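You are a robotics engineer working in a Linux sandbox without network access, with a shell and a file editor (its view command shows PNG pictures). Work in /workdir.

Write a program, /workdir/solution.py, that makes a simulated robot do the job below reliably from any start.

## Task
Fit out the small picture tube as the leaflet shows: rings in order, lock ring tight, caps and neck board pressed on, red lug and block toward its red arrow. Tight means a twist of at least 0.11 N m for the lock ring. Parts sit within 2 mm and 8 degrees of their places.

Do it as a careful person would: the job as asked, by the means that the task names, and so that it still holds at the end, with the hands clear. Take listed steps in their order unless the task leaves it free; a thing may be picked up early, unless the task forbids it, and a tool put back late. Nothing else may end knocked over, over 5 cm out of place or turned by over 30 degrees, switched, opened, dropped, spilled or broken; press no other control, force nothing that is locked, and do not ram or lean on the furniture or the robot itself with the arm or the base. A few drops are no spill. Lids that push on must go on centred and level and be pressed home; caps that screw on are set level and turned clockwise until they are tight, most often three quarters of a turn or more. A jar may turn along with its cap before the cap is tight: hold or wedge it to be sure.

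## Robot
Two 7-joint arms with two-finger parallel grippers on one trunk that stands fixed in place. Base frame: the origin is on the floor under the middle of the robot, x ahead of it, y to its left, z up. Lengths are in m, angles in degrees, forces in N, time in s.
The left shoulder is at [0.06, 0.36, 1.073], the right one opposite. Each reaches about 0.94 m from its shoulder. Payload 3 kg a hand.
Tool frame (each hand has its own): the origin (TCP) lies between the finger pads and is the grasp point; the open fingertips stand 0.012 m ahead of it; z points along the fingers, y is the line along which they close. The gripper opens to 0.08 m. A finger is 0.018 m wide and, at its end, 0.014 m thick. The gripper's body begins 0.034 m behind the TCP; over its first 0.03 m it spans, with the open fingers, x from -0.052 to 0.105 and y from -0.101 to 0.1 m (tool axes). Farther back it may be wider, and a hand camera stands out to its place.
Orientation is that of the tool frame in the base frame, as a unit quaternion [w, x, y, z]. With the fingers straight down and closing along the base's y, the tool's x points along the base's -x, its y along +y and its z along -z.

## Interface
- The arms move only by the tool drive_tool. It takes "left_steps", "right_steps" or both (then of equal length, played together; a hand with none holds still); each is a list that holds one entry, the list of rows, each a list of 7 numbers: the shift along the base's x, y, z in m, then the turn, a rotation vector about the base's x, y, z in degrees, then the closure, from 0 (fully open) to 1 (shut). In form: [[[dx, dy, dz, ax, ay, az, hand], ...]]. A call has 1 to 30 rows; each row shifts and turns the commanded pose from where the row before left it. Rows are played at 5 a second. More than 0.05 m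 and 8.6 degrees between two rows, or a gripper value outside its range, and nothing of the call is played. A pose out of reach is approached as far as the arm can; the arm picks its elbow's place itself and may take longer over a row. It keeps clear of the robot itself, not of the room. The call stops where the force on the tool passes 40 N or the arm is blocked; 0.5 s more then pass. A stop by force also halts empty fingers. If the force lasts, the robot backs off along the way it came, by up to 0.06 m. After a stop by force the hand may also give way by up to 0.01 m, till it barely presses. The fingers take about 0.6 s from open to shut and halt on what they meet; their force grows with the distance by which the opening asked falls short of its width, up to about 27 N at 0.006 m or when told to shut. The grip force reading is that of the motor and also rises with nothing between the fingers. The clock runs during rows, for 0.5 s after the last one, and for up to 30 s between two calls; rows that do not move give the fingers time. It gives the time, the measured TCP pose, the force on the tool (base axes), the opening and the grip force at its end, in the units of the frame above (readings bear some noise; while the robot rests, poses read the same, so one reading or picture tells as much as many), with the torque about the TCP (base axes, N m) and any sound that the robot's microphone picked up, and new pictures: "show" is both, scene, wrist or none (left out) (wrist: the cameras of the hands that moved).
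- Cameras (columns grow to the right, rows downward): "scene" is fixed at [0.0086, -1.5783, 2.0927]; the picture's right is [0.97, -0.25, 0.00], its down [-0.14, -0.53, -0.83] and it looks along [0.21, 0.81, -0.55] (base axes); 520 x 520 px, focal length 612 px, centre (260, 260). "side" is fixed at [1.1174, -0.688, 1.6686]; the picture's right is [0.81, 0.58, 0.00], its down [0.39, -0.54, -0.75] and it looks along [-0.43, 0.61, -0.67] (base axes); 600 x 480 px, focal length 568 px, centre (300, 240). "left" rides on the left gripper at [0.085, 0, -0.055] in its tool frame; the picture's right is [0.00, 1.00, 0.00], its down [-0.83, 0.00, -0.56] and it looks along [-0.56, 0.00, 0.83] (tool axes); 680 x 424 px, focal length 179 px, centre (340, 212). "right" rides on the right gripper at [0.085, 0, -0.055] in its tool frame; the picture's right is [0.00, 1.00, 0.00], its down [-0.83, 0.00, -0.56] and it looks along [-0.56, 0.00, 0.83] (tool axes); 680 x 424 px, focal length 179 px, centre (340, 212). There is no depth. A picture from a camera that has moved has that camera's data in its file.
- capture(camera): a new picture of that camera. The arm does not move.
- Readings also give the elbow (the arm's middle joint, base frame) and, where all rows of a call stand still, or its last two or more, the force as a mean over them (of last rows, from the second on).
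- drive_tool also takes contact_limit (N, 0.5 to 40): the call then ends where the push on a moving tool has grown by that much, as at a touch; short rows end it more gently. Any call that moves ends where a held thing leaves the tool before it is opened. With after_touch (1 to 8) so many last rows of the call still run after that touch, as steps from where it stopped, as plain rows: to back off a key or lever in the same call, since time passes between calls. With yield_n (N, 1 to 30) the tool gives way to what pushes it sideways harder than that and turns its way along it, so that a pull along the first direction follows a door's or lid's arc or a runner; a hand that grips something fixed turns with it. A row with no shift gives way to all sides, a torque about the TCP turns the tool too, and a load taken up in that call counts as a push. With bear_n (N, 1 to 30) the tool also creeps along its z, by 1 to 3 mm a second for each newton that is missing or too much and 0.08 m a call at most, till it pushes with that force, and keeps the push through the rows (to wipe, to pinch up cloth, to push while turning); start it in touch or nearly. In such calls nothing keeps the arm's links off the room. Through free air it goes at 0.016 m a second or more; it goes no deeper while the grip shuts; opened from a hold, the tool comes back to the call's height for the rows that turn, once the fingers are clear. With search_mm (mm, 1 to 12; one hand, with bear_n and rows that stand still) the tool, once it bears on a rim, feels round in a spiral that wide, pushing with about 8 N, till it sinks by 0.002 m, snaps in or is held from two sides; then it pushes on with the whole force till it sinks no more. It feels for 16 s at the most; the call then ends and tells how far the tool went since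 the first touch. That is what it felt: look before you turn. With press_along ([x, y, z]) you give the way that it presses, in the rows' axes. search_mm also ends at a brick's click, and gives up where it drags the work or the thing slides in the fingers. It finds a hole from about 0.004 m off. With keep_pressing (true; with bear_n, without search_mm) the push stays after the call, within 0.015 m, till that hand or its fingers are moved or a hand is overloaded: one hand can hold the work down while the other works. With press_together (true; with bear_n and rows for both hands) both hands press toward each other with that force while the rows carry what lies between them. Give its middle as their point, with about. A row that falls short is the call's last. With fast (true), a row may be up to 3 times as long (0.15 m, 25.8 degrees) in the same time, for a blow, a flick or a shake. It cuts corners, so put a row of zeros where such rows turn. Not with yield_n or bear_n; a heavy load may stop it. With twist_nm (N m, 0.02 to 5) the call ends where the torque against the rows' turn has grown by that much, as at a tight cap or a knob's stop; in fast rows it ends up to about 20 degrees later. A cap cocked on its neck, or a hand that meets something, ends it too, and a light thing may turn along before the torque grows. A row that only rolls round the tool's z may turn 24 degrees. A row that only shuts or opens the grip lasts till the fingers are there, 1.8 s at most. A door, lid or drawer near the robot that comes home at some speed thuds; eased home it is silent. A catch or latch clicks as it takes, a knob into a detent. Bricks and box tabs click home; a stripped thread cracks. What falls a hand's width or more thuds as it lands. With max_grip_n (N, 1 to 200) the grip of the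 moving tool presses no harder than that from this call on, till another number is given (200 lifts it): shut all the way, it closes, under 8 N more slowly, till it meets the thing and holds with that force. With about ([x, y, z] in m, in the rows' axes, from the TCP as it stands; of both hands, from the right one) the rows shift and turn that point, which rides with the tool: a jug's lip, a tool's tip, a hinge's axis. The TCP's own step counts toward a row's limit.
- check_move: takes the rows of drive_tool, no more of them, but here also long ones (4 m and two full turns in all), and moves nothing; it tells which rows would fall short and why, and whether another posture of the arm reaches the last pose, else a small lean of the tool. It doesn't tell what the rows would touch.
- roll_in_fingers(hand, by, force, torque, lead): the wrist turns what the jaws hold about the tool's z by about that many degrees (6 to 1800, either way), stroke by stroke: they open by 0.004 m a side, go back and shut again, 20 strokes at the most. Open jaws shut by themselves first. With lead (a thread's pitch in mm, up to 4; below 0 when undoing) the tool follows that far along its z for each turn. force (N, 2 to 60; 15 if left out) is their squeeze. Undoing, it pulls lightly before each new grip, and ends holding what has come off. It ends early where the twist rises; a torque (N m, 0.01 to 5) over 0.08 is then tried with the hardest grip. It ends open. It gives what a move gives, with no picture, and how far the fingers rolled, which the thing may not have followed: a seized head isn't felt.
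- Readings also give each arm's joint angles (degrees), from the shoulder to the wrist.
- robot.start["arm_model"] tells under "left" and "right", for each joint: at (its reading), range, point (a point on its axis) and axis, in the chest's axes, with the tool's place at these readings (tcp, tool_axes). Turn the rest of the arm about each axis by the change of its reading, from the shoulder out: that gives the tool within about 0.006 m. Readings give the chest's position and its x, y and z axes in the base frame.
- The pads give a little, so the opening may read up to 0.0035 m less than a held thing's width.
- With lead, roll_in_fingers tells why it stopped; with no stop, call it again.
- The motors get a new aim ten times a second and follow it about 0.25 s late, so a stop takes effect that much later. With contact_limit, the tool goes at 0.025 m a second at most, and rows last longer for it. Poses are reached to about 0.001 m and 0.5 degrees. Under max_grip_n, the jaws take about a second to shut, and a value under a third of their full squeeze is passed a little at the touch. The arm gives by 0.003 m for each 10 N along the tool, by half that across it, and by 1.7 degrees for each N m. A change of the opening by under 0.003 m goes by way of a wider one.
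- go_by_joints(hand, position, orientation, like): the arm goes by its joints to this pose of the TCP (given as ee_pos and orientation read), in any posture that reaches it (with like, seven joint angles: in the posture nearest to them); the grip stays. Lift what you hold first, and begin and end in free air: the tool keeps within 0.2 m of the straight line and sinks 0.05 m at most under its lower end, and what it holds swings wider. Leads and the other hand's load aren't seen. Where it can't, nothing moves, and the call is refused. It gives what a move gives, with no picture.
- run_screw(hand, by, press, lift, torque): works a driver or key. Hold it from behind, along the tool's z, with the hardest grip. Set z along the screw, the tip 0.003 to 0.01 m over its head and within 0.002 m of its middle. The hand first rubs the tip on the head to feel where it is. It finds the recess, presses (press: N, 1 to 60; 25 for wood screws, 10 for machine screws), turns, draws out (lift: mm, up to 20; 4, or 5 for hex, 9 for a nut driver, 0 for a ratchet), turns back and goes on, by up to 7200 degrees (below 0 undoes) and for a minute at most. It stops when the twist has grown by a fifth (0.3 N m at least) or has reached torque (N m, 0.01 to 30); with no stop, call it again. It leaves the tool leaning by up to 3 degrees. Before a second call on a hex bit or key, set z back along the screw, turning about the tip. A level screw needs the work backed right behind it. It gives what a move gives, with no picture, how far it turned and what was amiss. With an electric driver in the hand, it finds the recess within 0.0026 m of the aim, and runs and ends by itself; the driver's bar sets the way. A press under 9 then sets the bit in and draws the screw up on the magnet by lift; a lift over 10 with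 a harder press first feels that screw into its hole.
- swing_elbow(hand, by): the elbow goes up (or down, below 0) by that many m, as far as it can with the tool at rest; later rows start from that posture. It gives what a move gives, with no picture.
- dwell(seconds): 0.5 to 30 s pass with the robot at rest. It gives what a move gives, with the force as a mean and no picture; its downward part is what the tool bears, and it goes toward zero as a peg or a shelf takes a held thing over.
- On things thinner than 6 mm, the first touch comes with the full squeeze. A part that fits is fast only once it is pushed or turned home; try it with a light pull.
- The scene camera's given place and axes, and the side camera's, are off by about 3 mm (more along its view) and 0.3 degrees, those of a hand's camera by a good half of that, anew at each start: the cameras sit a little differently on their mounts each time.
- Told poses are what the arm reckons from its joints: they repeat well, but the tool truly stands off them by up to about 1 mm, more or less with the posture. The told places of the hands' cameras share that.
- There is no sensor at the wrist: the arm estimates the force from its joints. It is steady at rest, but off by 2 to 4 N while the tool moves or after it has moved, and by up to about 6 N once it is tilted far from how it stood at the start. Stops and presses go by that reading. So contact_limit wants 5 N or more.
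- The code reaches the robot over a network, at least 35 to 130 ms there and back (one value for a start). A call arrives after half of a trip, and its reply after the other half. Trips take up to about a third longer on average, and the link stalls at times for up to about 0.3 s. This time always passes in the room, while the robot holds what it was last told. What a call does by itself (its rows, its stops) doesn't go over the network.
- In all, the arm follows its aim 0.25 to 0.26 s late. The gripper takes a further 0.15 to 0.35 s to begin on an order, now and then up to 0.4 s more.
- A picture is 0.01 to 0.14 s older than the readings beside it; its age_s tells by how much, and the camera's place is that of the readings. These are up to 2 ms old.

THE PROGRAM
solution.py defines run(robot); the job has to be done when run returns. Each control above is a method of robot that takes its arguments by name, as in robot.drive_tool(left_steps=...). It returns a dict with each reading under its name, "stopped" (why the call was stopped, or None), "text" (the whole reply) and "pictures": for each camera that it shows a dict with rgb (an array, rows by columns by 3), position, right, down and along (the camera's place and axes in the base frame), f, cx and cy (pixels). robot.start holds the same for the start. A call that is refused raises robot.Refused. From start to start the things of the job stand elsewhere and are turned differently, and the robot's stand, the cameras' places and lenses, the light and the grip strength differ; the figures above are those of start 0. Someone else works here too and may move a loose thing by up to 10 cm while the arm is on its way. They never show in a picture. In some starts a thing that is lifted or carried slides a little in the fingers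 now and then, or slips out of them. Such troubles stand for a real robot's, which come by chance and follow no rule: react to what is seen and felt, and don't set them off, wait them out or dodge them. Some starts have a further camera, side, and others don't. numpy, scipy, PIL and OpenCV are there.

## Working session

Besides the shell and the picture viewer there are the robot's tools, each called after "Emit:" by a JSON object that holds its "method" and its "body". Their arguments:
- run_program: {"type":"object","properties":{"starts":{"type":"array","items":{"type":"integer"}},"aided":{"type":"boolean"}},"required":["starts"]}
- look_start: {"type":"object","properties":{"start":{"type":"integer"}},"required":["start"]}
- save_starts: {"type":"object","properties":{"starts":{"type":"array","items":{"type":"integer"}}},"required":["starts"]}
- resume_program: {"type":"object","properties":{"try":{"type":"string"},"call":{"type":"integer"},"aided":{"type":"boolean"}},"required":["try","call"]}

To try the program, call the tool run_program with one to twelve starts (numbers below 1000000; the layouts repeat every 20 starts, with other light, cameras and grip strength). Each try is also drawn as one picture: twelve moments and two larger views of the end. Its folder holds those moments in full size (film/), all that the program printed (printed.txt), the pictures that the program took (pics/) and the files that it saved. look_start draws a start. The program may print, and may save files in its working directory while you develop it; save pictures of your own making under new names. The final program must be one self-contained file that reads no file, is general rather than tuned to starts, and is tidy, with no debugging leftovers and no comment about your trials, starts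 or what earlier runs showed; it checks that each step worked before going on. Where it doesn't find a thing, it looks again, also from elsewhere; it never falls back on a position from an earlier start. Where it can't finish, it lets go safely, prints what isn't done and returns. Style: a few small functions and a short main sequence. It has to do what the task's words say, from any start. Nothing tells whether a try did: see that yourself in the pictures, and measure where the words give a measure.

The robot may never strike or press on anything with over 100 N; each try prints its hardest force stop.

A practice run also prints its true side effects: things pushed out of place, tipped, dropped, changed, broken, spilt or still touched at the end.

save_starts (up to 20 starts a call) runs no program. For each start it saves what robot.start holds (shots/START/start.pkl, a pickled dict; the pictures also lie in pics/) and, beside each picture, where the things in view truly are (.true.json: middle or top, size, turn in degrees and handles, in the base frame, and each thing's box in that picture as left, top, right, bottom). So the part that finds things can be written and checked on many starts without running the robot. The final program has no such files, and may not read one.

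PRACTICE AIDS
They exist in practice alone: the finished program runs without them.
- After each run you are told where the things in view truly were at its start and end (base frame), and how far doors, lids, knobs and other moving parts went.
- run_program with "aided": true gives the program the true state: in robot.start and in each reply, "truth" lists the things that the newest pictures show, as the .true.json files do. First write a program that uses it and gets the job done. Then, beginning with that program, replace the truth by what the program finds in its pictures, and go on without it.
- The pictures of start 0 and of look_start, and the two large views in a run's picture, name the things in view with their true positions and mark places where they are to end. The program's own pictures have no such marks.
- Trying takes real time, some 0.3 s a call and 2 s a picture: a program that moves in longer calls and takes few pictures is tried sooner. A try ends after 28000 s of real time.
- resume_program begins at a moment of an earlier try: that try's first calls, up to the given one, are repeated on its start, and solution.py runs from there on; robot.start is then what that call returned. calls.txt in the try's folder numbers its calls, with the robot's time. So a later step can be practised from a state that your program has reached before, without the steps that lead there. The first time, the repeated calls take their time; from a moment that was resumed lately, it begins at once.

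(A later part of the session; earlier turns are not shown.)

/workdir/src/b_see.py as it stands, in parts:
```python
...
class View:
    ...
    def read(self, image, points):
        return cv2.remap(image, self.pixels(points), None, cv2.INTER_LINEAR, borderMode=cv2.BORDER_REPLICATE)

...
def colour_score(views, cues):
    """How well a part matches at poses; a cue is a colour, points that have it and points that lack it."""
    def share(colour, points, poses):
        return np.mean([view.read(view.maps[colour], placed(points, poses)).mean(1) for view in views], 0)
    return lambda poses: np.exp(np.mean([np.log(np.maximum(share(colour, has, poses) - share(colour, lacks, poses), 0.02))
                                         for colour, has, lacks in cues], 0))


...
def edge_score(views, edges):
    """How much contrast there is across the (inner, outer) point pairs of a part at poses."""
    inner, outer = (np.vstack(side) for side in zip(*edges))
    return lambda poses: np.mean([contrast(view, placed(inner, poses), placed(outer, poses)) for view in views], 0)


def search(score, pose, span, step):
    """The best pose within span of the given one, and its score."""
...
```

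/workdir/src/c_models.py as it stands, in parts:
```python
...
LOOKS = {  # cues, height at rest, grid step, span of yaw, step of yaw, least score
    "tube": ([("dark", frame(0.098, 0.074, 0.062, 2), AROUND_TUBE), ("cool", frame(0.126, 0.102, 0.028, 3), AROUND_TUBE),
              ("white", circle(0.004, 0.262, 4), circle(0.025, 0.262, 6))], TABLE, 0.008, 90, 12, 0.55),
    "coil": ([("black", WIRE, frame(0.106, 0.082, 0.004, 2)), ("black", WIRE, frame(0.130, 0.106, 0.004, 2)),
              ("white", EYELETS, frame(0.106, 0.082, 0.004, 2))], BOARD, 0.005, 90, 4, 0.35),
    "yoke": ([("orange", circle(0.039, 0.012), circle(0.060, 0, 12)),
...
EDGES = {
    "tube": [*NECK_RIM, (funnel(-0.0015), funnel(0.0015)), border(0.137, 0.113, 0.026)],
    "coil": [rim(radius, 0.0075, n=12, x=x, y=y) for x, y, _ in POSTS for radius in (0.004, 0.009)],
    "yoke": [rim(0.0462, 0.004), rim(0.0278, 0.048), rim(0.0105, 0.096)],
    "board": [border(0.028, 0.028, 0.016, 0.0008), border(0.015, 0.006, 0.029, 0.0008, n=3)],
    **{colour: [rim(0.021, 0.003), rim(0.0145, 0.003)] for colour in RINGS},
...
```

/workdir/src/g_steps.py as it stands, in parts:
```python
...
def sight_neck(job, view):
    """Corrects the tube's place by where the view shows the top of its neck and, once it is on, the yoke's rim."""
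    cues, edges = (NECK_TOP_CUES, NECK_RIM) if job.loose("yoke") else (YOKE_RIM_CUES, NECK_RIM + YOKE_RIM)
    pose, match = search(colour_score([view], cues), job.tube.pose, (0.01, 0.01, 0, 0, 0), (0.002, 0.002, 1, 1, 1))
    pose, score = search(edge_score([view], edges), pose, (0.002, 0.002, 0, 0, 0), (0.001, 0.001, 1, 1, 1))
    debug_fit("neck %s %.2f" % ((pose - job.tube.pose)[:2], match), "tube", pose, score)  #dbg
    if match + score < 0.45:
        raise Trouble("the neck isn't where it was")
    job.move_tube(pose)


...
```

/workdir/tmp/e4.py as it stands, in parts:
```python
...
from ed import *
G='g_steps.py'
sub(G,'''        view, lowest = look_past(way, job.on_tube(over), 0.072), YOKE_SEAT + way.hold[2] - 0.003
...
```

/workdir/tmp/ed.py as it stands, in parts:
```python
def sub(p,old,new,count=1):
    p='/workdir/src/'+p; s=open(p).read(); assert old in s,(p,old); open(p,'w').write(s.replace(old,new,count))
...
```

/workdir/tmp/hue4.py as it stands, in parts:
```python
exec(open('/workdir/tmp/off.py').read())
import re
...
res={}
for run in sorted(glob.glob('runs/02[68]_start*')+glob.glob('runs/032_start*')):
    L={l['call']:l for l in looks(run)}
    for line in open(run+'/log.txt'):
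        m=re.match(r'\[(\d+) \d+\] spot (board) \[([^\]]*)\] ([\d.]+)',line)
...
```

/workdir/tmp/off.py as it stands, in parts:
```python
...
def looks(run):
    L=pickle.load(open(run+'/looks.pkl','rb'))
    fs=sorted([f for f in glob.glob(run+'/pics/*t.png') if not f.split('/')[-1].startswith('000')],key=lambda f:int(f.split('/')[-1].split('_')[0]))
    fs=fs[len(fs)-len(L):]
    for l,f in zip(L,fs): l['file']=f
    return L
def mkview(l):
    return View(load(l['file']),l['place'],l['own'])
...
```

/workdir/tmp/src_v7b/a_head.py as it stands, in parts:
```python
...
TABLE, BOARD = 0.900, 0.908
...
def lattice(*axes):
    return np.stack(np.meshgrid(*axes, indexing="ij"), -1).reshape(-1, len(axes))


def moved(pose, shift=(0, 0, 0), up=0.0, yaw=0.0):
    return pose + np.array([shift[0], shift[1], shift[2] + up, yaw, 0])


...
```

```bash
cd /workdir && cat > tmp/th.py <<'EOF'
exec(open('/workdir/tmp/off.py').read())
import re
rng=np.random.default_rng(0)
R={}
for run in sorted(glob.glob('runs/02[68]_start*')+glob.glob('runs/032_start*')):
    L={l['call']:l for l in looks(run)}
    lines=open(run+'/log.txt').read().split('\n')
    first=True
    for line in lines:
        m=re.match(r'\[(\d+) \d+\] (spot|fine) coil \[([^\]]*)\] ([\d.]+)',line)
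        if not m or int(m[1]) not in L: continue
        c,pose,score=int(m[1]),np.array(m[3].split(),float),float(m[4]); v=mkview(L[c])
        if m[2]=='fine':
            f=edge_score([v],EDGES['coil']); b=[]
            for a in np.arange(0,360,60):
                p=moved(pose,(0.03*np.cos(np.radians(a)),0.03*np.sin(np.radians(a)),0))
                b.append(search(f,p,(0.005,0.005,0,2,0),(0.001,0.001,1,1,1))[1])
            R.setdefault('fine',[]).append((score,max(b),np.median(b)))
        elif first:
            first=False
            f=colour_score([v],LOOKS['coil'][0])
            g=np.r_[v.place[:2],0,0,0]+lattice(np.arange(-.3,.3,.007),np.arange(-.3,.3,.007),[BOARD],np.arange(0,180,6),[0])
            g=g[np.linalg.norm(g[:,:2]-pose[:2],axis=1)>0.04]
            s=np.concatenate([f(p) for p in np.array_split(g,60)])
            R.setdefault('spot',[]).append((score,search(f,g[s.argmax()],(0.005,0.005,0,4,0),(0.005,0.005,1,4,1))[1],0))
for k,a in R.items():
    a=np.array(a); print(k,np.sort(a[:,0])[:5],np.sort(a[:,1])[::-1][:8],np.median(a[:,2]))
EOF
time python3 tmp/th.py; grep -H -B1 -A2 -E "\] neck.* 0\.([0-2][0-9]) tube.*\] 0\.([0-3][0-9])" runs/02[68]_start*/log.txt runs/032_start*/log.txt | sed 's/runs.//; s/.log.txt//; s/  */ /g' | cut -c1-150 | head -30
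```

```text
spot [0.41 0.43 0.47 0.48 0.53] [0.3119 0.3067 0.304  0.3031 0.2953 0.2923 0.2904 0.2797] 0.0
fine [0.22 0.23 0.25 0.25 0.26] [0.194  0.1881 0.1745 0.1744 0.1719 0.161  0.1582 0.1574] 0.10990487039089203
026_start60-[726 1259] took [ 0.0004 -0.0004 -0. 0.7067 0.18 ] 0.0291
026_start60:[733 1268] neck [ 0.0008 -0.0016] 0.26 tube [0.7406 0.0887 0.9 9.25 0. ] 0.24 
026_start60-[737 1272] >> l stopped in row 2 (left hand): touch [ 0.7404 0.0891 1.1991 -80.3435 25.2988] [ 0.1 -0.4 -1.6]
026_start60-[737 1272] down [-0.0002 0.0004 0.0191 0.4065 0.2988] [ 0.1 -0.4 -1.6]
--
028_start80-[679 1124] took [ 0.0003 -0.0004 -0.0004 0.0367 -0.1776] 0.0292
028_start80:[686 1134] neck [-0.0009 0.0001] 0.26 tube [0.7423 0.0903 0.9 8.1562 0. ] 0.31 
028_start80-[690 1138] >> l stopped in row 5 (left hand): touch [ 0.743 0.0907 1.1861 -81.7576 24.973 ] [ 1.2 0.2 -4.4]
028_start80-[690 1138] down [ 0.0007 0.0004 0.0061 0.0861 -0.027 ] [ 1.2 0.2 -4.4]
real	0m40.517s
user	0m40.278s
sys	0m0.232s
```

```bash
cd /workdir && python3 - <<'EOF'
import sys; sys.path.insert(0,'/workdir/tmp')
from ed import *
sub('g_steps.py','if match + score < 0.45:','if match + score < 0.4:')
EOF
./mk.sh && python3 tmp/lint.py; rm -rf tmp/src_v8; cp -r src tmp/src_v8; grep -nE 'open\(|pickle|truth|debug|log\(|DBG|time\.' solution.py | grep -v 'np.log'; cat src/e_plan.py
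```

```text
1516 solution.py
undefined []
unused ['run', '_', '__init__']
long []
112:HUES = {  # log(red / green), log(blue / green); then their spreads


# ---------------------------------------------------------------- planning

SOLIDS = {  # upright blocks: x, y, half length, half width, corner radius, height
    "tube": [(0, 0, 0.137, 0.113, 0, 0.030), (0, 0, 0.08, 0.056, 0.03, 0.068), (0, 0, 0.05, 0.03, 0.04, 0.088),
             (0, 0, 0, 0, 0.06, 0.110), (0, 0, 0, 0, 0.035, 0.135), (0, 0, 0, 0, 0.011, 0.262),
             *[(x, y, 0, 0, 0.008, 0.080) for x, y, _ in POSTS]],
    "coil": [block for s in (-1, 1) for block in ((0.119 * s, 0, 0.006, 0.012, 0, 0.026),
                                                  (0.118 * s, 0, 0, 0.094, 0.004, 0.008),
                                                  (0, 0.094 * s, 0.118, 0, 0.004, 0.008))],
    "yoke": [(0, 0, 0, 0, 0.05, 0.025), (0, 0, 0, 0, 0.03, 0.058), (0, 0, 0, 0, 0.014, 0.095)],
    "board": [(0, 0, 0.028, 0.028, 0, 0.017), (0, 0, 0.015, 0.006, 0, 0.029)],
    "fallen board": [(0, 0, 0.028, 0.028, 0, 0.02)],
    "cap": [(0, 0, 0, 0, 0.009, 0.017)],
    "peg": [(0, 0, 0, 0, 0.013, 0.004), (0, 0, 0, 0, 0.017, 0)],
    **{colour: [(0, 0, 0, 0, 0.021, 0.005)] + [(0, 0, 0.029, 0.003, 0, 0.005)] * (colour in HUES) for colour in RINGS},
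    "tray": [(-0.007, -0.036, 0.110, 0.134, 0, 0)],
    "table": [(0, 0, 2, 2, 0, 0)],
    "leaflet": [(1 + 0.65 * z, 0, 1, 2, 0, z + 0.06) for z in np.arange(0, 0.25, 0.04)],
    "clutter": [(0, -1, 2, 1, 0, 0.06), (0, -1, 2, 1, 0, 0.2)],
}
PEEK, FINGER_ROOM, MOST_EFFORT = 0.012, 0.012, 20


def crowding(centres, radii, things):
    """A cost of sets of balls that grows as they come near the things, and more slowly where those are only suspected."""
    total = 0
    for thing in things:
        local, cost = np.float32((centres - thing.pose[:3]) @ turned(level(thing.pose))), 0
        for x, y, half_x, half_y, corner, height in SOLIDS[thing.kind]:
            beside = np.hypot(*(np.maximum(abs(local[..., axis] - middle) - half, 0)
                                for axis, middle, half in ((0, x, half_x), (1, y, half_y)))) - corner
            distance = np.hypot(np.maximum(beside, 0), np.maximum(local[..., 2] - height, 0)) - radii
            cost = cost + (np.maximum(1 - distance / 0.01, 0) ** 3).sum(-1)
        total = total + (0.6 * np.sqrt(cost) if thing.kind == "clutter" else 0.03 * cost if thing.kind == "leaflet" else cost)
    return total


def arm_balls(hand, poses, gap):
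    """Centres and radii of balls that fill the hand and the forearm at poses, wherever the arm puts its elbow."""
    balls, slope = hand_balls(gap), 1.87 - 2.3 * hand.stretch(poses)
    forearms = [hand.forearm(poses, slope, swivel + 0.04 * hand.side) for swivel in (-0.17, 0, 0.17)]
    return np.concatenate([on_tool(balls[:, :3] * (1, hand.side, 1), poses), *forearms], 1), np.r_[balls[:, 3], [0.06] * 12]


def effort(job, hand, poses, gap, without=None, lead_in=(0, 0)):
    """A cost of coming down to poses: 1 or less is easy. Poses like those at which a step went wrong cost more."""
    descent = [poses, backed(poses, PEEK, 0.035), *(hand.in_reach(moved(poses, up=up)) for up in (0.08, 0.16))]
    cost = np.max([crowding(*arm_balls(hand, stage, gap), job.things(without)) for stage in descent], 0)
    for mishap in job.mishaps:
        cost = cost + 4 * np.exp(-((wrap(poses - mishap) / (0.06, 0.06, 0.06, 30, 15)) ** 2).sum(1))
    return cost + np.maximum(hand.strain(poses), hand.strain(backed(poses, *lead_in)))


def hold_at(height, pitch, yaw=0, inset=(0, 0, 0), x=0):
    """The hold that has the part's point (x, 0, height) at inset in the tool frame."""
    pose = np.array([0, 0, 0, yaw, pitch], float)
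    return moved(pose, np.array([x, 0, height]) - on_tool(inset, pose)[0])


ALL_ROUND, HALF_TURN, LEANS = range(0, 360, 15), (0, 180), (-25, -15, 0, 15, 25)
PAST_TABS = lattice(HALF_TURN, np.arange(-45, 50, 7.5)).sum(1)
TIPS, VERY_TIPS = (-0.002, 0, 0.008), (0, 0, 0.012)
STRAY_HOLDS = [(0, hold_at(-0.002, 0, inset=VERY_TIPS)), (1, hold_at(-0.002, -35, inset=(-0.009, 0, 0.012)))]
GRIPS = {  # holds with a cost each, turns of the part that change nothing, width between the fingers
    "coil": ([(0, hold_at(0.022, 10, x=-0.119)), (1, hold_at(0.022, 0, x=-0.119))], HALF_TURN, 0.024),
    "cap": ([(abs(pitch + 30) / 200, hold_at(0.012, pitch, inset=TIPS)) for pitch in (-44, -37, -30, -15, 0, 15, 26)],
            ALL_ROUND, 0.016),
    "cap to tip": ([(0, hold_at(0.009, -45, 180, TIPS)), (0.5, hold_at(0.009, 20, 0, TIPS))], [0], 0.016),
    "cap to move": ([(100 * abs(x), hold_at(0.009, pitch, yaw, TIPS, x))
                     for pitch in (-40, -20, 0, 20) for yaw in HALF_TURN for x in (-0.004, 0, 0.004)]
                    + [(0.5, hold_at(0.0095, 0, yaw, VERY_TIPS)) for yaw in (90, 270)], [0], 0.016),
    "stray ring": (STRAY_HOLDS, PAST_TABS, 0.042),
    "stray ring by its tabs": ([(cost + 1, hold) for cost, hold in STRAY_HOLDS], PAST_TABS + 90, 0.056),
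    "yoke": ([(0, hold_at(0.080, -45, yaw)) for yaw in ALL_ROUND], [0], 0.028),
    "board": ([(abs(pitch) / 100, hold_at(0.032, pitch, yaw)) for yaw in (90, 270) for pitch in LEANS], [0], 0.030),
    "board by its edges": ([(1.5 + abs(pitch) / 100, hold_at(0.020, pitch, yaw)) for yaw in HALF_TURN for pitch in LEANS],
                           [0], 0.056),
    "fallen board": ([(0, hold_at(0.004, pitch)) for pitch in (-35, 15)], HALF_TURN, 0.056),
    "board by its socket": ([(0, hold_at(0.0135, -25, inset=(0, 0, 0.006), x=-0.001))], range(0, 360, 90), 0.028),
    **{colour: ([(0, hold_at(0.0015, -40, inset=TIPS))], PAST_TABS, 0.042) for colour in RINGS},
    "black": ([(0, hold_at(0.008, -45, inset=(-0.004, 0, 0.008)))], ALL_ROUND, 0.043),
}


def stance(part, turn):
    """The pose that holds on the part refer to; those on a cap don't lean with it."""
    lean = 0 if part.kind == "cap" else part.pose[4] * np.cos(np.radians(turn))
    return np.array([*part.pose[:3], part.pose[3] + turn, lean])


def ways_to(job, part, targets, grip=None, lead_in=(0, 0)):
    """Ways to carry a part to one of the target poses, which it nears from lead_in: so far back and up."""
    holds, turns, width = GRIPS[grip or part.kind]
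    turns = HALF_TURN if part.kind != "cap" and part.pose[4] else turns
    sources, gap = np.array([stance(part, turn) for turn in turns]), width + FINGER_ROOM
    ways = []
    for hand, (cost, hold) in itertools.product(job.hands, holds):
        taking = effort(job, hand, combined(sources, hold), gap, part)
        putting = effort(job, hand, combined(targets, hold), gap, part, lead_in)
        ways.append(SimpleNamespace(cost=cost + taking.min() + putting.min(), taking=taking.min(),
                                    part=part, hand=hand, grip=grip, hold=hold, width=width,
                                    turn=turns[taking.argmin()], target=targets[putting.argmin()]))
    return ways


def easiest(ways):
    return min(ways, key=lambda way: way.cost)


def plan(*task, **how):
    return easiest(ways_to(*task, **how))


def plan_tightening(job):
    """A stroke of one hand round the neck, and a stop: a pose of the other hand in the way of the yoke's lug."""
    rings = all_round(job.on_tube(LOCK_GRIP), 10)
    swings = np.repeat(np.arange(0, 310, 10), 3)
    stops = np.array([combined(moved(job.on_tube(LUG_TOP), yaw=job.lug + 62 - swing),
                               hold_at(0, pitch, inset=(-0.009, 0, 0.012), x=-0.047))
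                      for swing, pitch in zip(swings, itertools.cycle((40, 50, 60)))])
    ways = []
    for hand, pitch in itertools.product(job.hands, (-45, 45)):
        hold, helper = hold_at(0, pitch, inset=(0.004 * np.sign(pitch), 0, 0.008)), job.other(hand)
        poses = combined(rings, hold)
        (centres, radii), (others, sizes) = arm_balls(hand, poses, 0.055), arm_balls(helper, stops, 0)
        room = np.array([(np.linalg.norm(balls[:, None] - others[:, None], axis=-1) - radii[:, None] - sizes).min((1, 2))
                         for balls in centres])
        cost = (effort(job, hand, poses, 0.055)[:, None] + effort(job, helper, stops, 0) + swings / 400
                + np.maximum(3 - room / 0.015, 0) ** 3)
        for first, steps in itertools.product(range(len(rings)), range(3, 11)):
            total = cost[np.arange(first - steps, first + 1)].max(0) + 10 / steps
            ways.append(SimpleNamespace(cost=total.min(), hand=hand, hold=hold, target=rings[first], sweep=10 * steps,
                                        stop=stops[total.argmin()], swing=swings[total.argmin()]))
    return easiest(ways)
```

Emit:
{"method": "run_program", "body": {"starts": [120,121,124,125,129,131,132,133,134,136,137,139]}}

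```text
start 120: the program ran to its end; ended at 1250 s after 756 calls; force stops 0; side effects: none; picture: runs/033_start120/film.png
truly, at the start (base frame, m): small picture tube middle [0.768, 0.098, 1.031], turned 9.0 degrees; degaussing coil middle [0.721, 0.413, 0.92], turned -90.0 degrees; small yoke middle [0.719, 0.455, 0.955], turned -90.0 degrees; magnet ring middle [0.745, -0.197, 0.919], turned -7.0 degrees; magnet ring middle [0.811, -0.127, 0.919], turned 2.0 degrees; spacer ring middle [0.679, -0.267, 0.919], turned -88.0 degrees; magnet ring middle [0.675, -0.131, 0.919], turned -7.0 degrees; magnet ring middle [0.747, -0.265, 0.919], turned 2.0 degrees; spacer ring middle [0.813, -0.195, 0.919], turned -88.0 degrees; magnet ring middle [0.743, -0.129, 0.919], turned -7.0 degrees; magnet ring middle [0.677, -0.199, 0.919], turned 2.0 degrees; push-on cap middle [0.633, -0.428, 0.908], turned 24.0 degrees; push-on cap middle [0.617, -0.088, 0.908], turned 73.0 degrees; push-on cap middle [0.598, -0.307, 0.908], turned 35.0 degrees; push-on cap middle [0.607, -0.388, 0.908], turned 90.0 degrees; lock ring middle [0.815, -0.263, 0.923], turned -88.0 degrees
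truly, at the end (base frame, m): small picture tube middle [0.743, 0.09, 1.031], turned 9.0 degrees; degaussing coil middle [0.743, 0.09, 0.972], turned 9.0 degrees; small yoke middle [0.744, 0.085, 1.069], turned 9.0 degrees; magnet ring middle [0.744, 0.09, 1.084], turned 53.0 degrees; magnet ring middle [0.744, 0.09, 1.081], turned 38.0 degrees; spacer ring middle [0.743, 0.09, 1.087], turned -40.0 degrees; magnet ring middle [0.744, 0.09, 1.093], turned -121.0 degrees; magnet ring middle [0.744, 0.09, 1.09], turned 33.0 degrees; spacer ring middle [0.744, 0.09, 1.096], turned -55.0 degrees; magnet ring middle [0.744, 0.09, 1.102], turned 57.0 degrees; magnet ring middle [0.744, 0.09, 1.099], turned 12.0 degrees; push-on cap middle [0.64, -0.022, 0.977], turned 152.0 degrees; push-on cap middle [0.611, 0.166, 0.977], turned 46.0 degrees; push-on cap middle [0.875, 0.015, 0.977], turned -163.0 degrees; lock ring middle [0.744, 0.09, 1.109], turned -80.0 degrees; small neck board middle [0.743, 0.091, 1.163], turned 9.0 degrees
Trouble with the neck board: it slipped out of the fingers.
All done.

start 121: the program ran to its end; ended at 1244 s after 777 calls; force stops 0; side effects: none; picture: runs/033_start121/film.png
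truly, at the start (base frame, m): small picture tube middle [0.778, 0.219, 1.031], turned 3.0 degrees; degaussing coil middle [0.729, 0.566, 0.92], turned -92.0 degrees; small yoke middle [0.729, 0.608, 0.955], turned -92.0 degrees; magnet ring middle [0.751, -0.041, 0.919], turned -11.0 degrees; magnet ring middle [0.822, 0.025, 0.919], turned -2.0 degrees; spacer ring middle [0.681, -0.106, 0.919], turned -92.0 degrees; magnet ring middle [0.686, 0.029, 0.919], turned -11.0 degrees; magnet ring middle [0.749, -0.109, 0.919], turned -2.0 degrees; spacer ring middle [0.819, -0.043, 0.919], turned -92.0 degrees; magnet ring middle [0.754, 0.027, 0.919], turned -11.0 degrees; magnet ring middle [0.683, -0.038, 0.919], turned -2.0 degrees; push-on cap middle [0.598, -0.021, 0.908], turned -30.0 degrees; push-on cap middle [0.748, -0.284, 0.908], turned 98.0 degrees; push-on cap middle [0.625, -0.159, 0.908], turned 99.0 degrees; push-on cap middle [0.83, -0.271, 0.908], turned 120.0 degrees; lock ring middle [0.817, -0.111, 0.923], turned -92.0 degrees
truly, at the end (base frame, m): small picture tube middle [0.775, 0.217, 1.031], turned 3.0 degrees; degaussing coil middle [0.775, 0.217, 0.972], turned -177.0 degrees; small yoke middle [0.775, 0.212, 1.069], turned 3.0 degrees; magnet ring middle [0.775, 0.217, 1.081], turned -37.0 degrees; magnet ring middle [0.775, 0.217, 1.084], turned -28.0 degrees; spacer ring middle [0.775, 0.217, 1.087], turned -110.0 degrees; magnet ring middle [0.775, 0.217, 1.09], turned -36.0 degrees; magnet ring middle [0.775, 0.217, 1.093], turned 24.0 degrees; spacer ring middle [0.775, 0.217, 1.096], turned -67.0 degrees; magnet ring middle [0.775, 0.217, 1.102], turned -45.0 degrees; magnet ring middle [0.775, 0.217, 1.099], turned 27.0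 degrees; push-on cap middle [0.898, 0.128, 0.977], turned -13.0 degrees; push-on cap middle [0.661, 0.117, 0.977], turned -131.0 degrees; push-on cap middle [0.889, 0.318, 0.977], turned -141.0 degrees; push-on cap middle [0.652, 0.306, 0.977], turned -140.0 degrees; lock ring middle [0.775, 0.217, 1.109], turned -91.0 degrees
All done.

start 124: the program ran to its end; ended at 1151 s after 694 calls; force stops 0; side effects: none; picture: runs/033_start124/film.png
truly, at the start (base frame, m): small picture tube middle [0.739, 0.229, 1.031], turned -96.0 degrees; degaussing coil middle [0.673, 0.572, 0.92], turned -93.0 degrees; small yoke middle [0.674, 0.614, 0.955], turned -93.0 degrees; magnet ring middle [0.664, -0.048, 0.919], turned -11.0 degrees; magnet ring middle [0.734, 0.017, 0.919], turned -2.0 degrees; spacer ring middle [0.593, -0.113, 0.919], turned -92.0 degrees; magnet ring middle [0.598, 0.023, 0.919], turned -11.0 degrees; magnet ring middle [0.661, -0.116, 0.919], turned -2.0 degrees; spacer ring middle [0.732, -0.051, 0.919], turned -92.0 degrees; magnet ring middle [0.666, 0.02, 0.919], turned -11.0 degrees; magnet ring middle [0.596, -0.045, 0.919], turned -2.0 degrees; push-on cap middle [0.736, -0.288, 0.908], turned -73.0 degrees; push-on cap middle [0.623, -0.272, 0.908], turned -154.0 degrees; push-on cap middle [0.724, -0.247, 0.908], turned -126.0 degrees; push-on cap middle [0.696, -0.208, 0.916], turned 72.0 degrees; lock ring middle [0.729, -0.119, 0.923], turned -92.0 degrees
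truly, at the end (base frame, m): small picture tube middle [0.737, 0.227, 1.031], turned -96.0 degrees; degaussing coil middle [0.737, 0.227, 0.972], turned -96.0 degrees; small yoke middle [0.732, 0.228, 1.069], turned -97.0 degrees; magnet ring middle [0.737, 0.227, 1.081], turned -29.0 degrees; magnet ring middle [0.737, 0.227, 1.084], turned -29.0 degrees; spacer ring middle [0.738, 0.227, 1.087], turned -100.0 degrees; magnet ring middle [0.738, 0.227, 1.09], turned -23.0 degrees; magnet ring middle [0.738, 0.227, 1.093], turned -11.0 degrees; spacer ring middle [0.738, 0.227, 1.096], turned -123.0 degrees; magnet ring middle [0.738, 0.227, 1.102], turned -30.0 degrees; magnet ring middle [0.738, 0.227, 1.099], turned 23.0 degrees; push-on cap middle [0.63, 0.119, 0.977], turned 56.0 degrees; push-on cap middle [0.819, 0.099, 0.977], turned -34.0 degrees; push-on cap middle [0.655, 0.355, 0.977], turned 138.0 degrees; push-on cap middle [0.844, 0.336, 0.977], turned 88.0 degrees; lock ring middle [0.738, 0.227, 1.109], turned -82.0 degrees
All done.

start 125: the program ran to its end; ended at 1233 s after 747 calls; force stops 0; side effects: none; picture: runs/033_start125/film.png
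truly, at the start (base frame, m): small picture tube middle [0.73, 0.232, 1.031], turned -93.0 degrees; degaussing coil middle [0.712, 0.565, 0.92], turned -87.0 degrees; small yoke middle [0.709, 0.606, 0.955], turned -87.0 degrees; magnet ring middle [0.73, -0.053, 0.919], turned -9.0 degrees; magnet ring middle [0.798, 0.015, 0.919], turned 0.0 degrees; spacer ring middle [0.662, -0.121, 0.919], turned -90.0 degrees; magnet ring middle [0.662, 0.015, 0.919], turned -9.0 degrees; magnet ring middle [0.73, -0.121, 0.919], turned 0.0 degrees; spacer ring middle [0.798, -0.053, 0.919], turned -90.0 degrees; magnet ring middle [0.73, 0.015, 0.919], turned -9.0 degrees; magnet ring middle [0.662, -0.053, 0.919], turned 0.0 degrees; push-on cap middle [0.63, -0.265, 0.908], turned 14.0 degrees; push-on cap middle [0.601, -0.125, 0.908], turned -153.0 degrees; push-on cap middle [0.589, -0.168, 0.908], turned 25.0 degrees; push-on cap middle [0.779, -0.229, 0.908], turned -156.0 degrees; lock ring middle [0.798, -0.121, 0.923], turned -90.0 degrees
truly, at the end (base frame, m): small picture tube middle [0.789, 0.231, 1.031], turned -90.0 degrees; degaussing coil middle [0.79, 0.231, 0.972], turned -90.0 degrees; small yoke middle [0.784, 0.232, 1.069], turned -90.0 degrees; magnet ring middle [0.789, 0.232, 1.081], turned -15.0 degrees; magnet ring middle [0.789, 0.232, 1.084], turned -19.0 degrees; spacer ring middle [0.789, 0.231, 1.087], turned -103.0 degrees; magnet ring middle [0.789, 0.231, 1.09], turned -27.0 degrees; magnet ring middle [0.789, 0.231, 1.093], turned 40.0 degrees; spacer ring middle [0.789, 0.231, 1.096], turned -49.0 degrees; magnet ring middle [0.789, 0.232, 1.102], turned -11.0 degrees; magnet ring middle [0.789, 0.232, 1.099], turned 37.0 degrees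; push-on cap middle [0.694, 0.351, 0.977], turned 64.0 degrees; push-on cap middle [0.883, 0.112, 0.977], turned -146.0 degrees; push-on cap middle [0.884, 0.35, 0.977], turned 64.0 degrees; push-on cap middle [0.693, 0.113, 0.977], turned -76.0 degrees; lock ring middle [0.789, 0.232, 1.109], turned -73.0 degrees
All done.

start 129: the program ran to its end; ended at 1135 s after 725 calls; force stops 0; side effects: none; picture: runs/033_start129/film.png
truly, at the start (base frame, m): small picture tube middle [0.773, 0.219, 1.031], turned -89.0 degrees; degaussing coil middle [0.668, 0.539, 0.92], turned -97.0 degrees; small yoke middle [0.672, 0.581, 0.955], turned -97.0 degrees; magnet ring middle [0.695, -0.051, 0.919], turned -11.0 degrees; magnet ring middle [0.765, 0.015, 0.919], turned -2.0 degrees; spacer ring middle [0.625, -0.116, 0.919], turned -92.0 degrees; magnet ring middle [0.629, 0.02, 0.919], turned -11.0 degrees; magnet ring middle [0.693, -0.119, 0.919], turned -2.0 degrees; spacer ring middle [0.763, -0.053, 0.919], turned -92.0 degrees; magnet ring middle [0.697, 0.017, 0.919], turned -11.0 degrees; magnet ring middle [0.627, -0.048, 0.919], turned -2.0 degrees; push-on cap middle [0.65, -0.283, 0.908], turned -151.0 degrees; push-on cap middle [0.559, -0.11, 0.908], turned 154.0 degrees; push-on cap middle [0.706, -0.276, 0.908], turned -72.0 degrees; push-on cap middle [0.551, -0.25, 0.908], turned -152.0 degrees; lock ring middle [0.761, -0.121, 0.923], turned -92.0 degrees
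truly, at the end (base frame, m): small picture tube middle [0.771, 0.22, 1.031], turned -89.0 degrees; degaussing coil middle [0.771, 0.22, 0.972], turned -90.0 degrees; small yoke middle [0.767, 0.22, 1.069], turned -89.0 degrees; magnet ring middle [0.771, 0.22, 1.081], turned -38.0 degrees; magnet ring middle [0.771, 0.22, 1.084], turned -37.0 degrees; spacer ring middle [0.772, 0.22, 1.087], turned -108.0 degrees; magnet ring middle [0.771, 0.22, 1.09], turned -37.0 degrees; magnet ring middle [0.771, 0.22, 1.093], turned -22.0 degrees; spacer ring middle [0.772, 0.22, 1.096], turned -65.0 degrees; magnet ring middle [0.772, 0.22, 1.102], turned -24.0 degrees; magnet ring middle [0.772, 0.22, 1.099], turned 24.0 degrees; push-on cap middle [0.675, 0.338, 0.977], turned 115.0 degrees; push-on cap middle [0.865, 0.34, 0.977], turned -168.0 degrees; push-on cap middle [0.678, 0.1, 0.977], turned 10.0 degrees; push-on cap middle [0.868, 0.102, 0.977], turned -120.0 degrees; lock ring middle [0.772, 0.22, 1.109], turned -90.0 degrees
All done.

start 131: the program ran to its end; ended at 1134 s after 694 calls; force stops 0; side effects: none; picture: runs/033_start131/film.png
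truly, at the start (base frame, m): small picture tube middle [0.693, 0.187, 1.031], turned 87.0 degrees; degaussing coil middle [0.676, 0.489, 0.92], turned -92.0 degrees; small yoke middle [0.676, 0.531, 0.955], turned -92.0 degrees; magnet ring middle [0.717, -0.083, 0.919], turned -9.0 degrees; magnet ring middle [0.786, -0.015, 0.919], turned 0.0 degrees; spacer ring middle [0.649, -0.151, 0.919], turned -90.0 degrees; magnet ring middle [0.65, -0.015, 0.919], turned -9.0 degrees; magnet ring middle [0.717, -0.151, 0.919], turned 0.0 degrees; spacer ring middle [0.785, -0.083, 0.919], turned -90.0 degrees; magnet ring middle [0.718, -0.015, 0.919], turned -9.0 degrees; magnet ring middle [0.649, -0.083, 0.919], turned 0.0 degrees; push-on cap middle [0.718, -0.335, 0.908], turned -168.0 degrees; push-on cap middle [0.649, -0.296, 0.908], turned -89.0 degrees; push-on cap middle [0.529, -0.152, 0.908], turned -166.0 degrees; push-on cap middle [0.785, -0.325, 0.908], turned -22.0 degrees; lock ring middle [0.785, -0.151, 0.923], turned -90.0 degrees
truly, at the end (base frame, m): small picture tube middle [0.694, 0.189, 1.031], turned 87.0 degrees; degaussing coil middle [0.694, 0.189, 0.972], turned -93.0 degrees; small yoke middle [0.699, 0.189, 1.069], turned 90.0 degrees; magnet ring middle [0.695, 0.189, 1.081], turned -41.0 degrees; magnet ring middle [0.694, 0.189, 1.084], turned -31.0 degrees; spacer ring middle [0.695, 0.189, 1.087], turned -112.0 degrees; magnet ring middle [0.695, 0.189, 1.09], turned -45.0 degrees; magnet ring middle [0.695, 0.189, 1.093], turned 21.0 degrees; spacer ring middle [0.695, 0.189, 1.096], turned -67.0 degrees; magnet ring middle [0.694, 0.188, 1.102], turned -38.0 degrees; magnet ring middle [0.695, 0.189, 1.099], turned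 18.0 degrees; push-on cap middle [0.783, 0.065, 0.977], turned -33.0 degrees; push-on cap middle [0.605, 0.312, 0.977], turned -1.0 degrees; push-on cap middle [0.795, 0.302, 0.977], turned -116.0 degrees; push-on cap middle [0.593, 0.075, 0.977], turned 111.0 degrees; lock ring middle [0.694, 0.189, 1.109], turned -101.0 degrees
All done.

start 132: the program ran to its end; ended at 1010 s after 642 calls; force stops 0; side effects: none; picture: runs/033_start132/film.png
truly, at the start (base frame, m): small picture tube middle [0.684, 0.231, 1.031], turned -8.0 degrees; degaussing coil middle [0.621, 0.531, 0.92], turned -85.0 degrees; small yoke middle [0.616, 0.573, 0.955], turned -85.0 degrees; magnet ring middle [0.656, -0.036, 0.919], turned -12.0 degrees; magnet ring middle [0.727, 0.029, 0.919], turned -3.0 degrees; spacer ring middle [0.584, -0.101, 0.919], turned -93.0 degrees; magnet ring middle [0.591, 0.035, 0.919], turned -12.0 degrees; magnet ring middle [0.652, -0.104, 0.919], turned -3.0 degrees; spacer ring middle [0.724, -0.039, 0.919], turned -93.0 degrees; magnet ring middle [0.659, 0.032, 0.919], turned -12.0 degrees; magnet ring middle [0.588, -0.033, 0.919], turned -3.0 degrees; push-on cap middle [0.594, -0.24, 0.908], turned -36.0 degrees; push-on cap middle [0.492, -0.086, 0.908], turned -14.0 degrees; push-on cap middle [0.735, -0.254, 0.908], turned 51.0 degrees; push-on cap middle [0.506, 0.011, 0.908], turned -139.0 degrees; lock ring middle [0.72, -0.107, 0.923], turned -93.0 degrees
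truly, at the end (base frame, m): small picture tube middle [0.681, 0.231, 1.031], turned -9.0 degrees; degaussing coil middle [0.681, 0.231, 0.972], turned -9.0 degrees; small yoke middle [0.68, 0.226, 1.069], turned -10.0 degrees; magnet ring middle [0.681, 0.231, 1.081], turned -39.0 degrees; magnet ring middle [0.681, 0.231, 1.084], turned -39.0 degrees; spacer ring middle [0.68, 0.231, 1.087], turned -113.0 degrees; magnet ring middle [0.681, 0.231, 1.09], turned -34.0 degrees; magnet ring middle [0.681, 0.231, 1.093], turned -20.0 degrees; spacer ring middle [0.681, 0.231, 1.096], turned -130.0 degrees; magnet ring middle [0.681, 0.231, 1.102], turned -24.0 degrees; magnet ring middle [0.681, 0.231, 1.099], turned 22.0 degrees; push-on cap middle [0.813, 0.307, 0.977], turned -37.0 degrees; push-on cap middle [0.578, 0.343, 0.977], turned 53.0 degrees; push-on cap middle [0.549, 0.155, 0.977], turned 140.0 degrees; push-on cap middle [0.785, 0.12, 0.977], turned -109.0 degrees; lock ring middle [0.681, 0.231, 1.109], turned -107.0 degrees
All done.

start 133: the program ran to its end; ended at 1369 s after 880 calls; force stops 0; side effects: none; picture: runs/033_start133/film.png
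truly, at the start (base frame, m): small picture tube middle [0.571, 0.164, 1.031], turned -87.0 degrees; degaussing coil middle [0.565, 0.525, 0.92], turned -87.0 degrees; small yoke middle [0.562, 0.567, 0.955], turned -87.0 degrees; magnet ring middle [0.58, -0.103, 0.919], turned -9.0 degrees; magnet ring middle [0.648, -0.035, 0.919], turned 0.0 degrees; spacer ring middle [0.512, -0.171, 0.919], turned -90.0 degrees; magnet ring middle [0.512, -0.035, 0.919], turned -9.0 degrees; magnet ring middle [0.58, -0.171, 0.919], turned 0.0 degrees; spacer ring middle [0.648, -0.103, 0.919], turned -90.0 degrees; magnet ring middle [0.58, -0.035, 0.919], turned -9.0 degrees; magnet ring middle [0.512, -0.103, 0.919], turned 0.0 degrees; push-on cap middle [0.438, -0.234, 0.908], turned 147.0 degrees; push-on cap middle [0.458, -0.121, 0.908], turned -156.0 degrees; push-on cap middle [0.708, -0.179, 0.908], turned 95.0 degrees; push-on cap middle [0.705, -0.271, 0.908], turned 110.0 degrees; lock ring middle [0.648, -0.171, 0.923], turned -90.0 degrees
truly, at the end (base frame, m): small picture tube middle [0.568, 0.164, 1.031], turned -88.0 degrees; degaussing coil middle [0.568, 0.164, 0.972], turned -87.0 degrees; small yoke middle [0.563, 0.164, 1.069], turned -87.0 degrees; magnet ring middle [0.568, 0.163, 1.081], turned -45.0 degrees; magnet ring middle [0.569, 0.164, 1.084], turned -44.0 degrees; spacer ring middle [0.568, 0.164, 1.087], turned -54.0 degrees; magnet ring middle [0.568, 0.164, 1.09], turned -42.0 degrees; magnet ring middle [0.568, 0.164, 1.093], turned 56.0 degrees; spacer ring middle [0.568, 0.164, 1.096], turned -134.0 degrees; magnet ring middle [0.568, 0.163, 1.102], turned -120.0 degrees; magnet ring middle [0.568, 0.164, 1.099], turned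 30.0 degrees; push-on cap middle [0.658, 0.287, 0.977], turned 59.0 degrees; push-on cap middle [0.668, 0.049, 0.977], turned -108.0 degrees; push-on cap middle [0.468, 0.279, 0.977], turned -138.0 degrees; push-on cap middle [0.478, 0.041, 0.977], turned -140.0 degrees; lock ring middle [0.568, 0.164, 1.109], turned -78.0 degrees
All done.

start 134: the program ran to its end; ended at 1115 s after 700 calls; force stops 0; side effects: none; picture: runs/033_start134/film.png
truly, at the start (base frame, m): small picture tube middle [0.548, 0.23, 1.031], turned -95.0 degrees; degaussing coil middle [0.515, 0.54, 0.92], turned -86.0 degrees; small yoke middle [0.511, 0.582, 0.955], turned -86.0 degrees; magnet ring middle [0.544, -0.041, 0.919], turned -10.0 degrees; magnet ring middle [0.613, 0.027, 0.919], turned -1.0 degrees; spacer ring middle [0.476, -0.108, 0.919], turned -91.0 degrees; magnet ring middle [0.477, 0.028, 0.919], turned -10.0 degrees; magnet ring middle [0.544, -0.109, 0.919], turned -1.0 degrees; spacer ring middle [0.612, -0.041, 0.919], turned -91.0 degrees; magnet ring middle [0.545, 0.027, 0.919], turned -10.0 degrees; magnet ring middle [0.476, -0.04, 0.919], turned -1.0 degrees; push-on cap middle [0.438, -0.231, 0.908], turned -22.0 degrees; push-on cap middle [0.452, -0.162, 0.916], turned -124.0 degrees; push-on cap middle [0.521, -0.175, 0.916], turned 38.0 degrees; push-on cap middle [0.412, -0.054, 0.908], turned 29.0 degrees; lock ring middle [0.612, -0.109, 0.923], turned -91.0 degrees
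truly, at the end (base frame, m): small picture tube middle [0.548, 0.231, 1.031], turned -95.0 degrees; degaussing coil middle [0.548, 0.23, 0.972], turned -94.0 degrees; small yoke middle [0.543, 0.231, 1.069], turned -96.0 degrees; magnet ring middle [0.548, 0.23, 1.081], turned -7.0 degrees; magnet ring middle [0.548, 0.231, 1.084], turned -17.0 degrees; spacer ring middle [0.548, 0.231, 1.087], turned -28.0 degrees; magnet ring middle [0.548, 0.231, 1.09], turned -19.0 degrees; magnet ring middle [0.548, 0.23, 1.093], turned 55.0 degrees; spacer ring middle [0.548, 0.23, 1.096], turned -111.0 degrees; magnet ring middle [0.548, 0.23, 1.102], turned -30.0 degrees; magnet ring middle [0.548, 0.23, 1.099], turned 53.0 degrees; push-on cap middle [0.443, 0.12, 0.977], turned 101.0 degrees; push-on cap middle [0.463, 0.357, 0.977], turned 19.0 degrees; push-on cap middle [0.633, 0.104, 0.977], turned 52.0 degrees; push-on cap middle [0.652, 0.341, 0.977], turned -96.0 degrees; lock ring middle [0.548, 0.23, 1.109], turned -74.0 degrees
All done.

start 136: the program ran to its end; ended at 1327 s after 825 calls; force stops 0; side effects: none; picture: runs/033_start136/film.png
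truly, at the start (base frame, m): small picture tube middle [0.766, 0.13, 1.031], turned -83.0 degrees; degaussing coil middle [0.731, 0.473, 0.92], turned -90.0 degrees; small yoke middle [0.73, 0.515, 0.955], turned -90.0 degrees; magnet ring middle [0.73, -0.153, 0.919], turned -9.0 degrees; magnet ring middle [0.798, -0.085, 0.919], turned 0.0 degrees; spacer ring middle [0.662, -0.221, 0.919], turned -90.0 degrees; magnet ring middle [0.662, -0.085, 0.919], turned -9.0 degrees; magnet ring middle [0.73, -0.221, 0.919], turned 0.0 degrees; spacer ring middle [0.798, -0.153, 0.919], turned -90.0 degrees; magnet ring middle [0.73, -0.085, 0.919], turned -9.0 degrees; magnet ring middle [0.662, -0.153, 0.919], turned 0.0 degrees; push-on cap middle [0.815, -0.383, 0.908], turned -29.0 degrees; push-on cap middle [0.762, -0.365, 0.908], turned 163.0 degrees; push-on cap middle [0.706, -0.374, 0.908], turned -60.0 degrees; push-on cap middle [0.733, -0.331, 0.908], turned -15.0 degrees; lock ring middle [0.798, -0.221, 0.923], turned -90.0 degrees
truly, at the end (base frame, m): small picture tube middle [0.761, 0.13, 1.031], turned -82.0 degrees; degaussing coil middle [0.762, 0.13, 0.972], turned -83.0 degrees; small yoke middle [0.757, 0.129, 1.069], turned -83.0 degrees; magnet ring middle [0.761, 0.13, 1.081], turned 37.0 degrees; magnet ring middle [0.762, 0.13, 1.084], turned 0.0 degrees; spacer ring middle [0.762, 0.13, 1.087], turned -45.0 degrees; magnet ring middle [0.761, 0.13, 1.09], turned -38.0 degrees; magnet ring middle [0.761, 0.13, 1.093], turned 30.0 degrees; spacer ring middle [0.761, 0.13, 1.096], turned -49.0 degrees; magnet ring middle [0.761, 0.13, 1.102], turned -42.0 degrees; magnet ring middle [0.761, 0.13, 1.099], turned 25.0 degrees; push-on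 cap middle [0.683, -0.001, 0.977], turned 97.0 degrees; push-on cap middle [0.651, 0.235, 0.977], turned -128.0 degrees; push-on cap middle [0.871, 0.025, 0.977], turned 75.0 degrees; push-on cap middle [0.84, 0.26, 0.977], turned 93.0 degrees; lock ring middle [0.762, 0.13, 1.109], turned -77.0 degrees
All done.

start 137: the program ran to its end; ended at 1474 s after 911 calls; force stops 0; side effects: none; picture: runs/033_start137/film.png
truly, at the start (base frame, m): small picture tube middle [0.678, 0.24, 1.031], turned -180.0 degrees; degaussing coil middle [0.624, 0.52, 0.92], turned -85.0 degrees; small yoke middle [0.62, 0.562, 0.955], turned -85.0 degrees; magnet ring middle [0.636, -0.048, 0.919], turned -11.0 degrees; magnet ring middle [0.706, 0.018, 0.919], turned -2.0 degrees; spacer ring middle [0.566, -0.113, 0.919], turned -92.0 degrees; magnet ring middle [0.57, 0.023, 0.919], turned -11.0 degrees; magnet ring middle [0.634, -0.115, 0.919], turned -2.0 degrees; spacer ring middle [0.704, -0.05, 0.919], turned -92.0 degrees; magnet ring middle [0.638, 0.02, 0.919], turned -11.0 degrees; magnet ring middle [0.568, -0.045, 0.919], turned -2.0 degrees; push-on cap middle [0.499, -0.076, 0.908], turned -41.0 degrees; push-on cap middle [0.633, -0.162, 0.916], turned -125.0 degrees; push-on cap middle [0.601, -0.223, 0.908], turned 3.0 degrees; push-on cap middle [0.71, -0.226, 0.908], turned 178.0 degrees; lock ring middle [0.702, -0.118, 0.923], turned -92.0 degrees
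truly, at the end (base frame, m): small picture tube middle [0.672, 0.24, 1.031], turned -180.0 degrees; degaussing coil middle [0.672, 0.24, 0.972], turned 1.0 degrees; small yoke middle [0.672, 0.245, 1.069], turned 180.0 degrees; magnet ring middle [0.672, 0.24, 1.081], turned -24.0 degrees; magnet ring middle [0.672, 0.239, 1.084], turned -24.0 degrees; spacer ring middle [0.672, 0.24, 1.087], turned -104.0 degrees; magnet ring middle [0.672, 0.24, 1.09], turned -21.0 degrees; magnet ring middle [0.672, 0.24, 1.093], turned -6.0 degrees; spacer ring middle [0.671, 0.24, 1.096], turned -120.0 degrees; magnet ring middle [0.672, 0.24, 1.102], turned -6.0 degrees; magnet ring middle [0.672, 0.24, 1.099], turned 39.0 degrees; push-on cap middle [0.79, 0.335, 0.977], turned -79.0 degrees; push-on cap middle [0.553, 0.144, 0.977], turned -36.0 degrees; push-on cap middle [0.791, 0.145, 0.977], turned -156.0 degrees; push-on cap middle [0.552, 0.334, 0.977], turned 166.0 degrees; lock ring middle [0.672, 0.24, 1.109], turned -75.0 degrees
All done.

start 139: the program ran to its end; ended at 1135 s after 707 calls; force stops 0; side effects: none; picture: runs/033_start139/film.png
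truly, at the start (base frame, m): small picture tube middle [0.75, 0.118, 1.031], turned -96.0 degrees; degaussing coil middle [0.662, 0.451, 0.92], turned -86.0 degrees; small yoke middle [0.658, 0.493, 0.955], turned -86.0 degrees; magnet ring middle [0.68, -0.153, 0.919], turned -9.0 degrees; magnet ring middle [0.748, -0.085, 0.919], turned 0.0 degrees; spacer ring middle [0.612, -0.221, 0.919], turned -90.0 degrees; magnet ring middle [0.612, -0.085, 0.919], turned -9.0 degrees; magnet ring middle [0.68, -0.221, 0.919], turned 0.0 degrees; spacer ring middle [0.748, -0.153, 0.919], turned -90.0 degrees; magnet ring middle [0.68, -0.085, 0.919], turned -9.0 degrees; magnet ring middle [0.612, -0.153, 0.919], turned 0.0 degrees; push-on cap middle [0.733, -0.391, 0.908], turned -106.0 degrees; push-on cap middle [0.787, -0.273, 0.916], turned 139.0 degrees; push-on cap middle [0.585, -0.354, 0.908], turned 75.0 degrees; push-on cap middle [0.547, -0.014, 0.908], turned -177.0 degrees; lock ring middle [0.748, -0.221, 0.923], turned -90.0 degrees
truly, at the end (base frame, m): small picture tube middle [0.749, 0.119, 1.031], turned -96.0 degrees; degaussing coil middle [0.75, 0.12, 0.972], turned -96.0 degrees; small yoke middle [0.744, 0.119, 1.069], turned -97.0 degrees; magnet ring middle [0.75, 0.118, 1.081], turned 55.0 degrees; magnet ring middle [0.749, 0.119, 1.084], turned -38.0 degrees; spacer ring middle [0.749, 0.119, 1.087], turned -60.0 degrees; magnet ring middle [0.749, 0.119, 1.09], turned -53.0 degrees; magnet ring middle [0.749, 0.119, 1.093], turned 15.0 degrees; spacer ring middle [0.75, 0.119, 1.096], turned -76.0 degrees; magnet ring middle [0.749, 0.119, 1.102], turned -41.0 degrees; magnet ring middle [0.749, 0.119, 1.099], turned 15.0 degrees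; push-on cap middle [0.643, 0.01, 0.977], turned 16.0 degrees; push-on cap middle [0.832, -0.009, 0.977], turned 154.0 degrees; push-on cap middle [0.667, 0.247, 0.977], turned 176.0 degrees; push-on cap middle [0.856, 0.228, 0.977], turned -145.0 degrees; lock ring middle [0.749, 0.119, 1.109], turned -72.0 degrees
All done.
```

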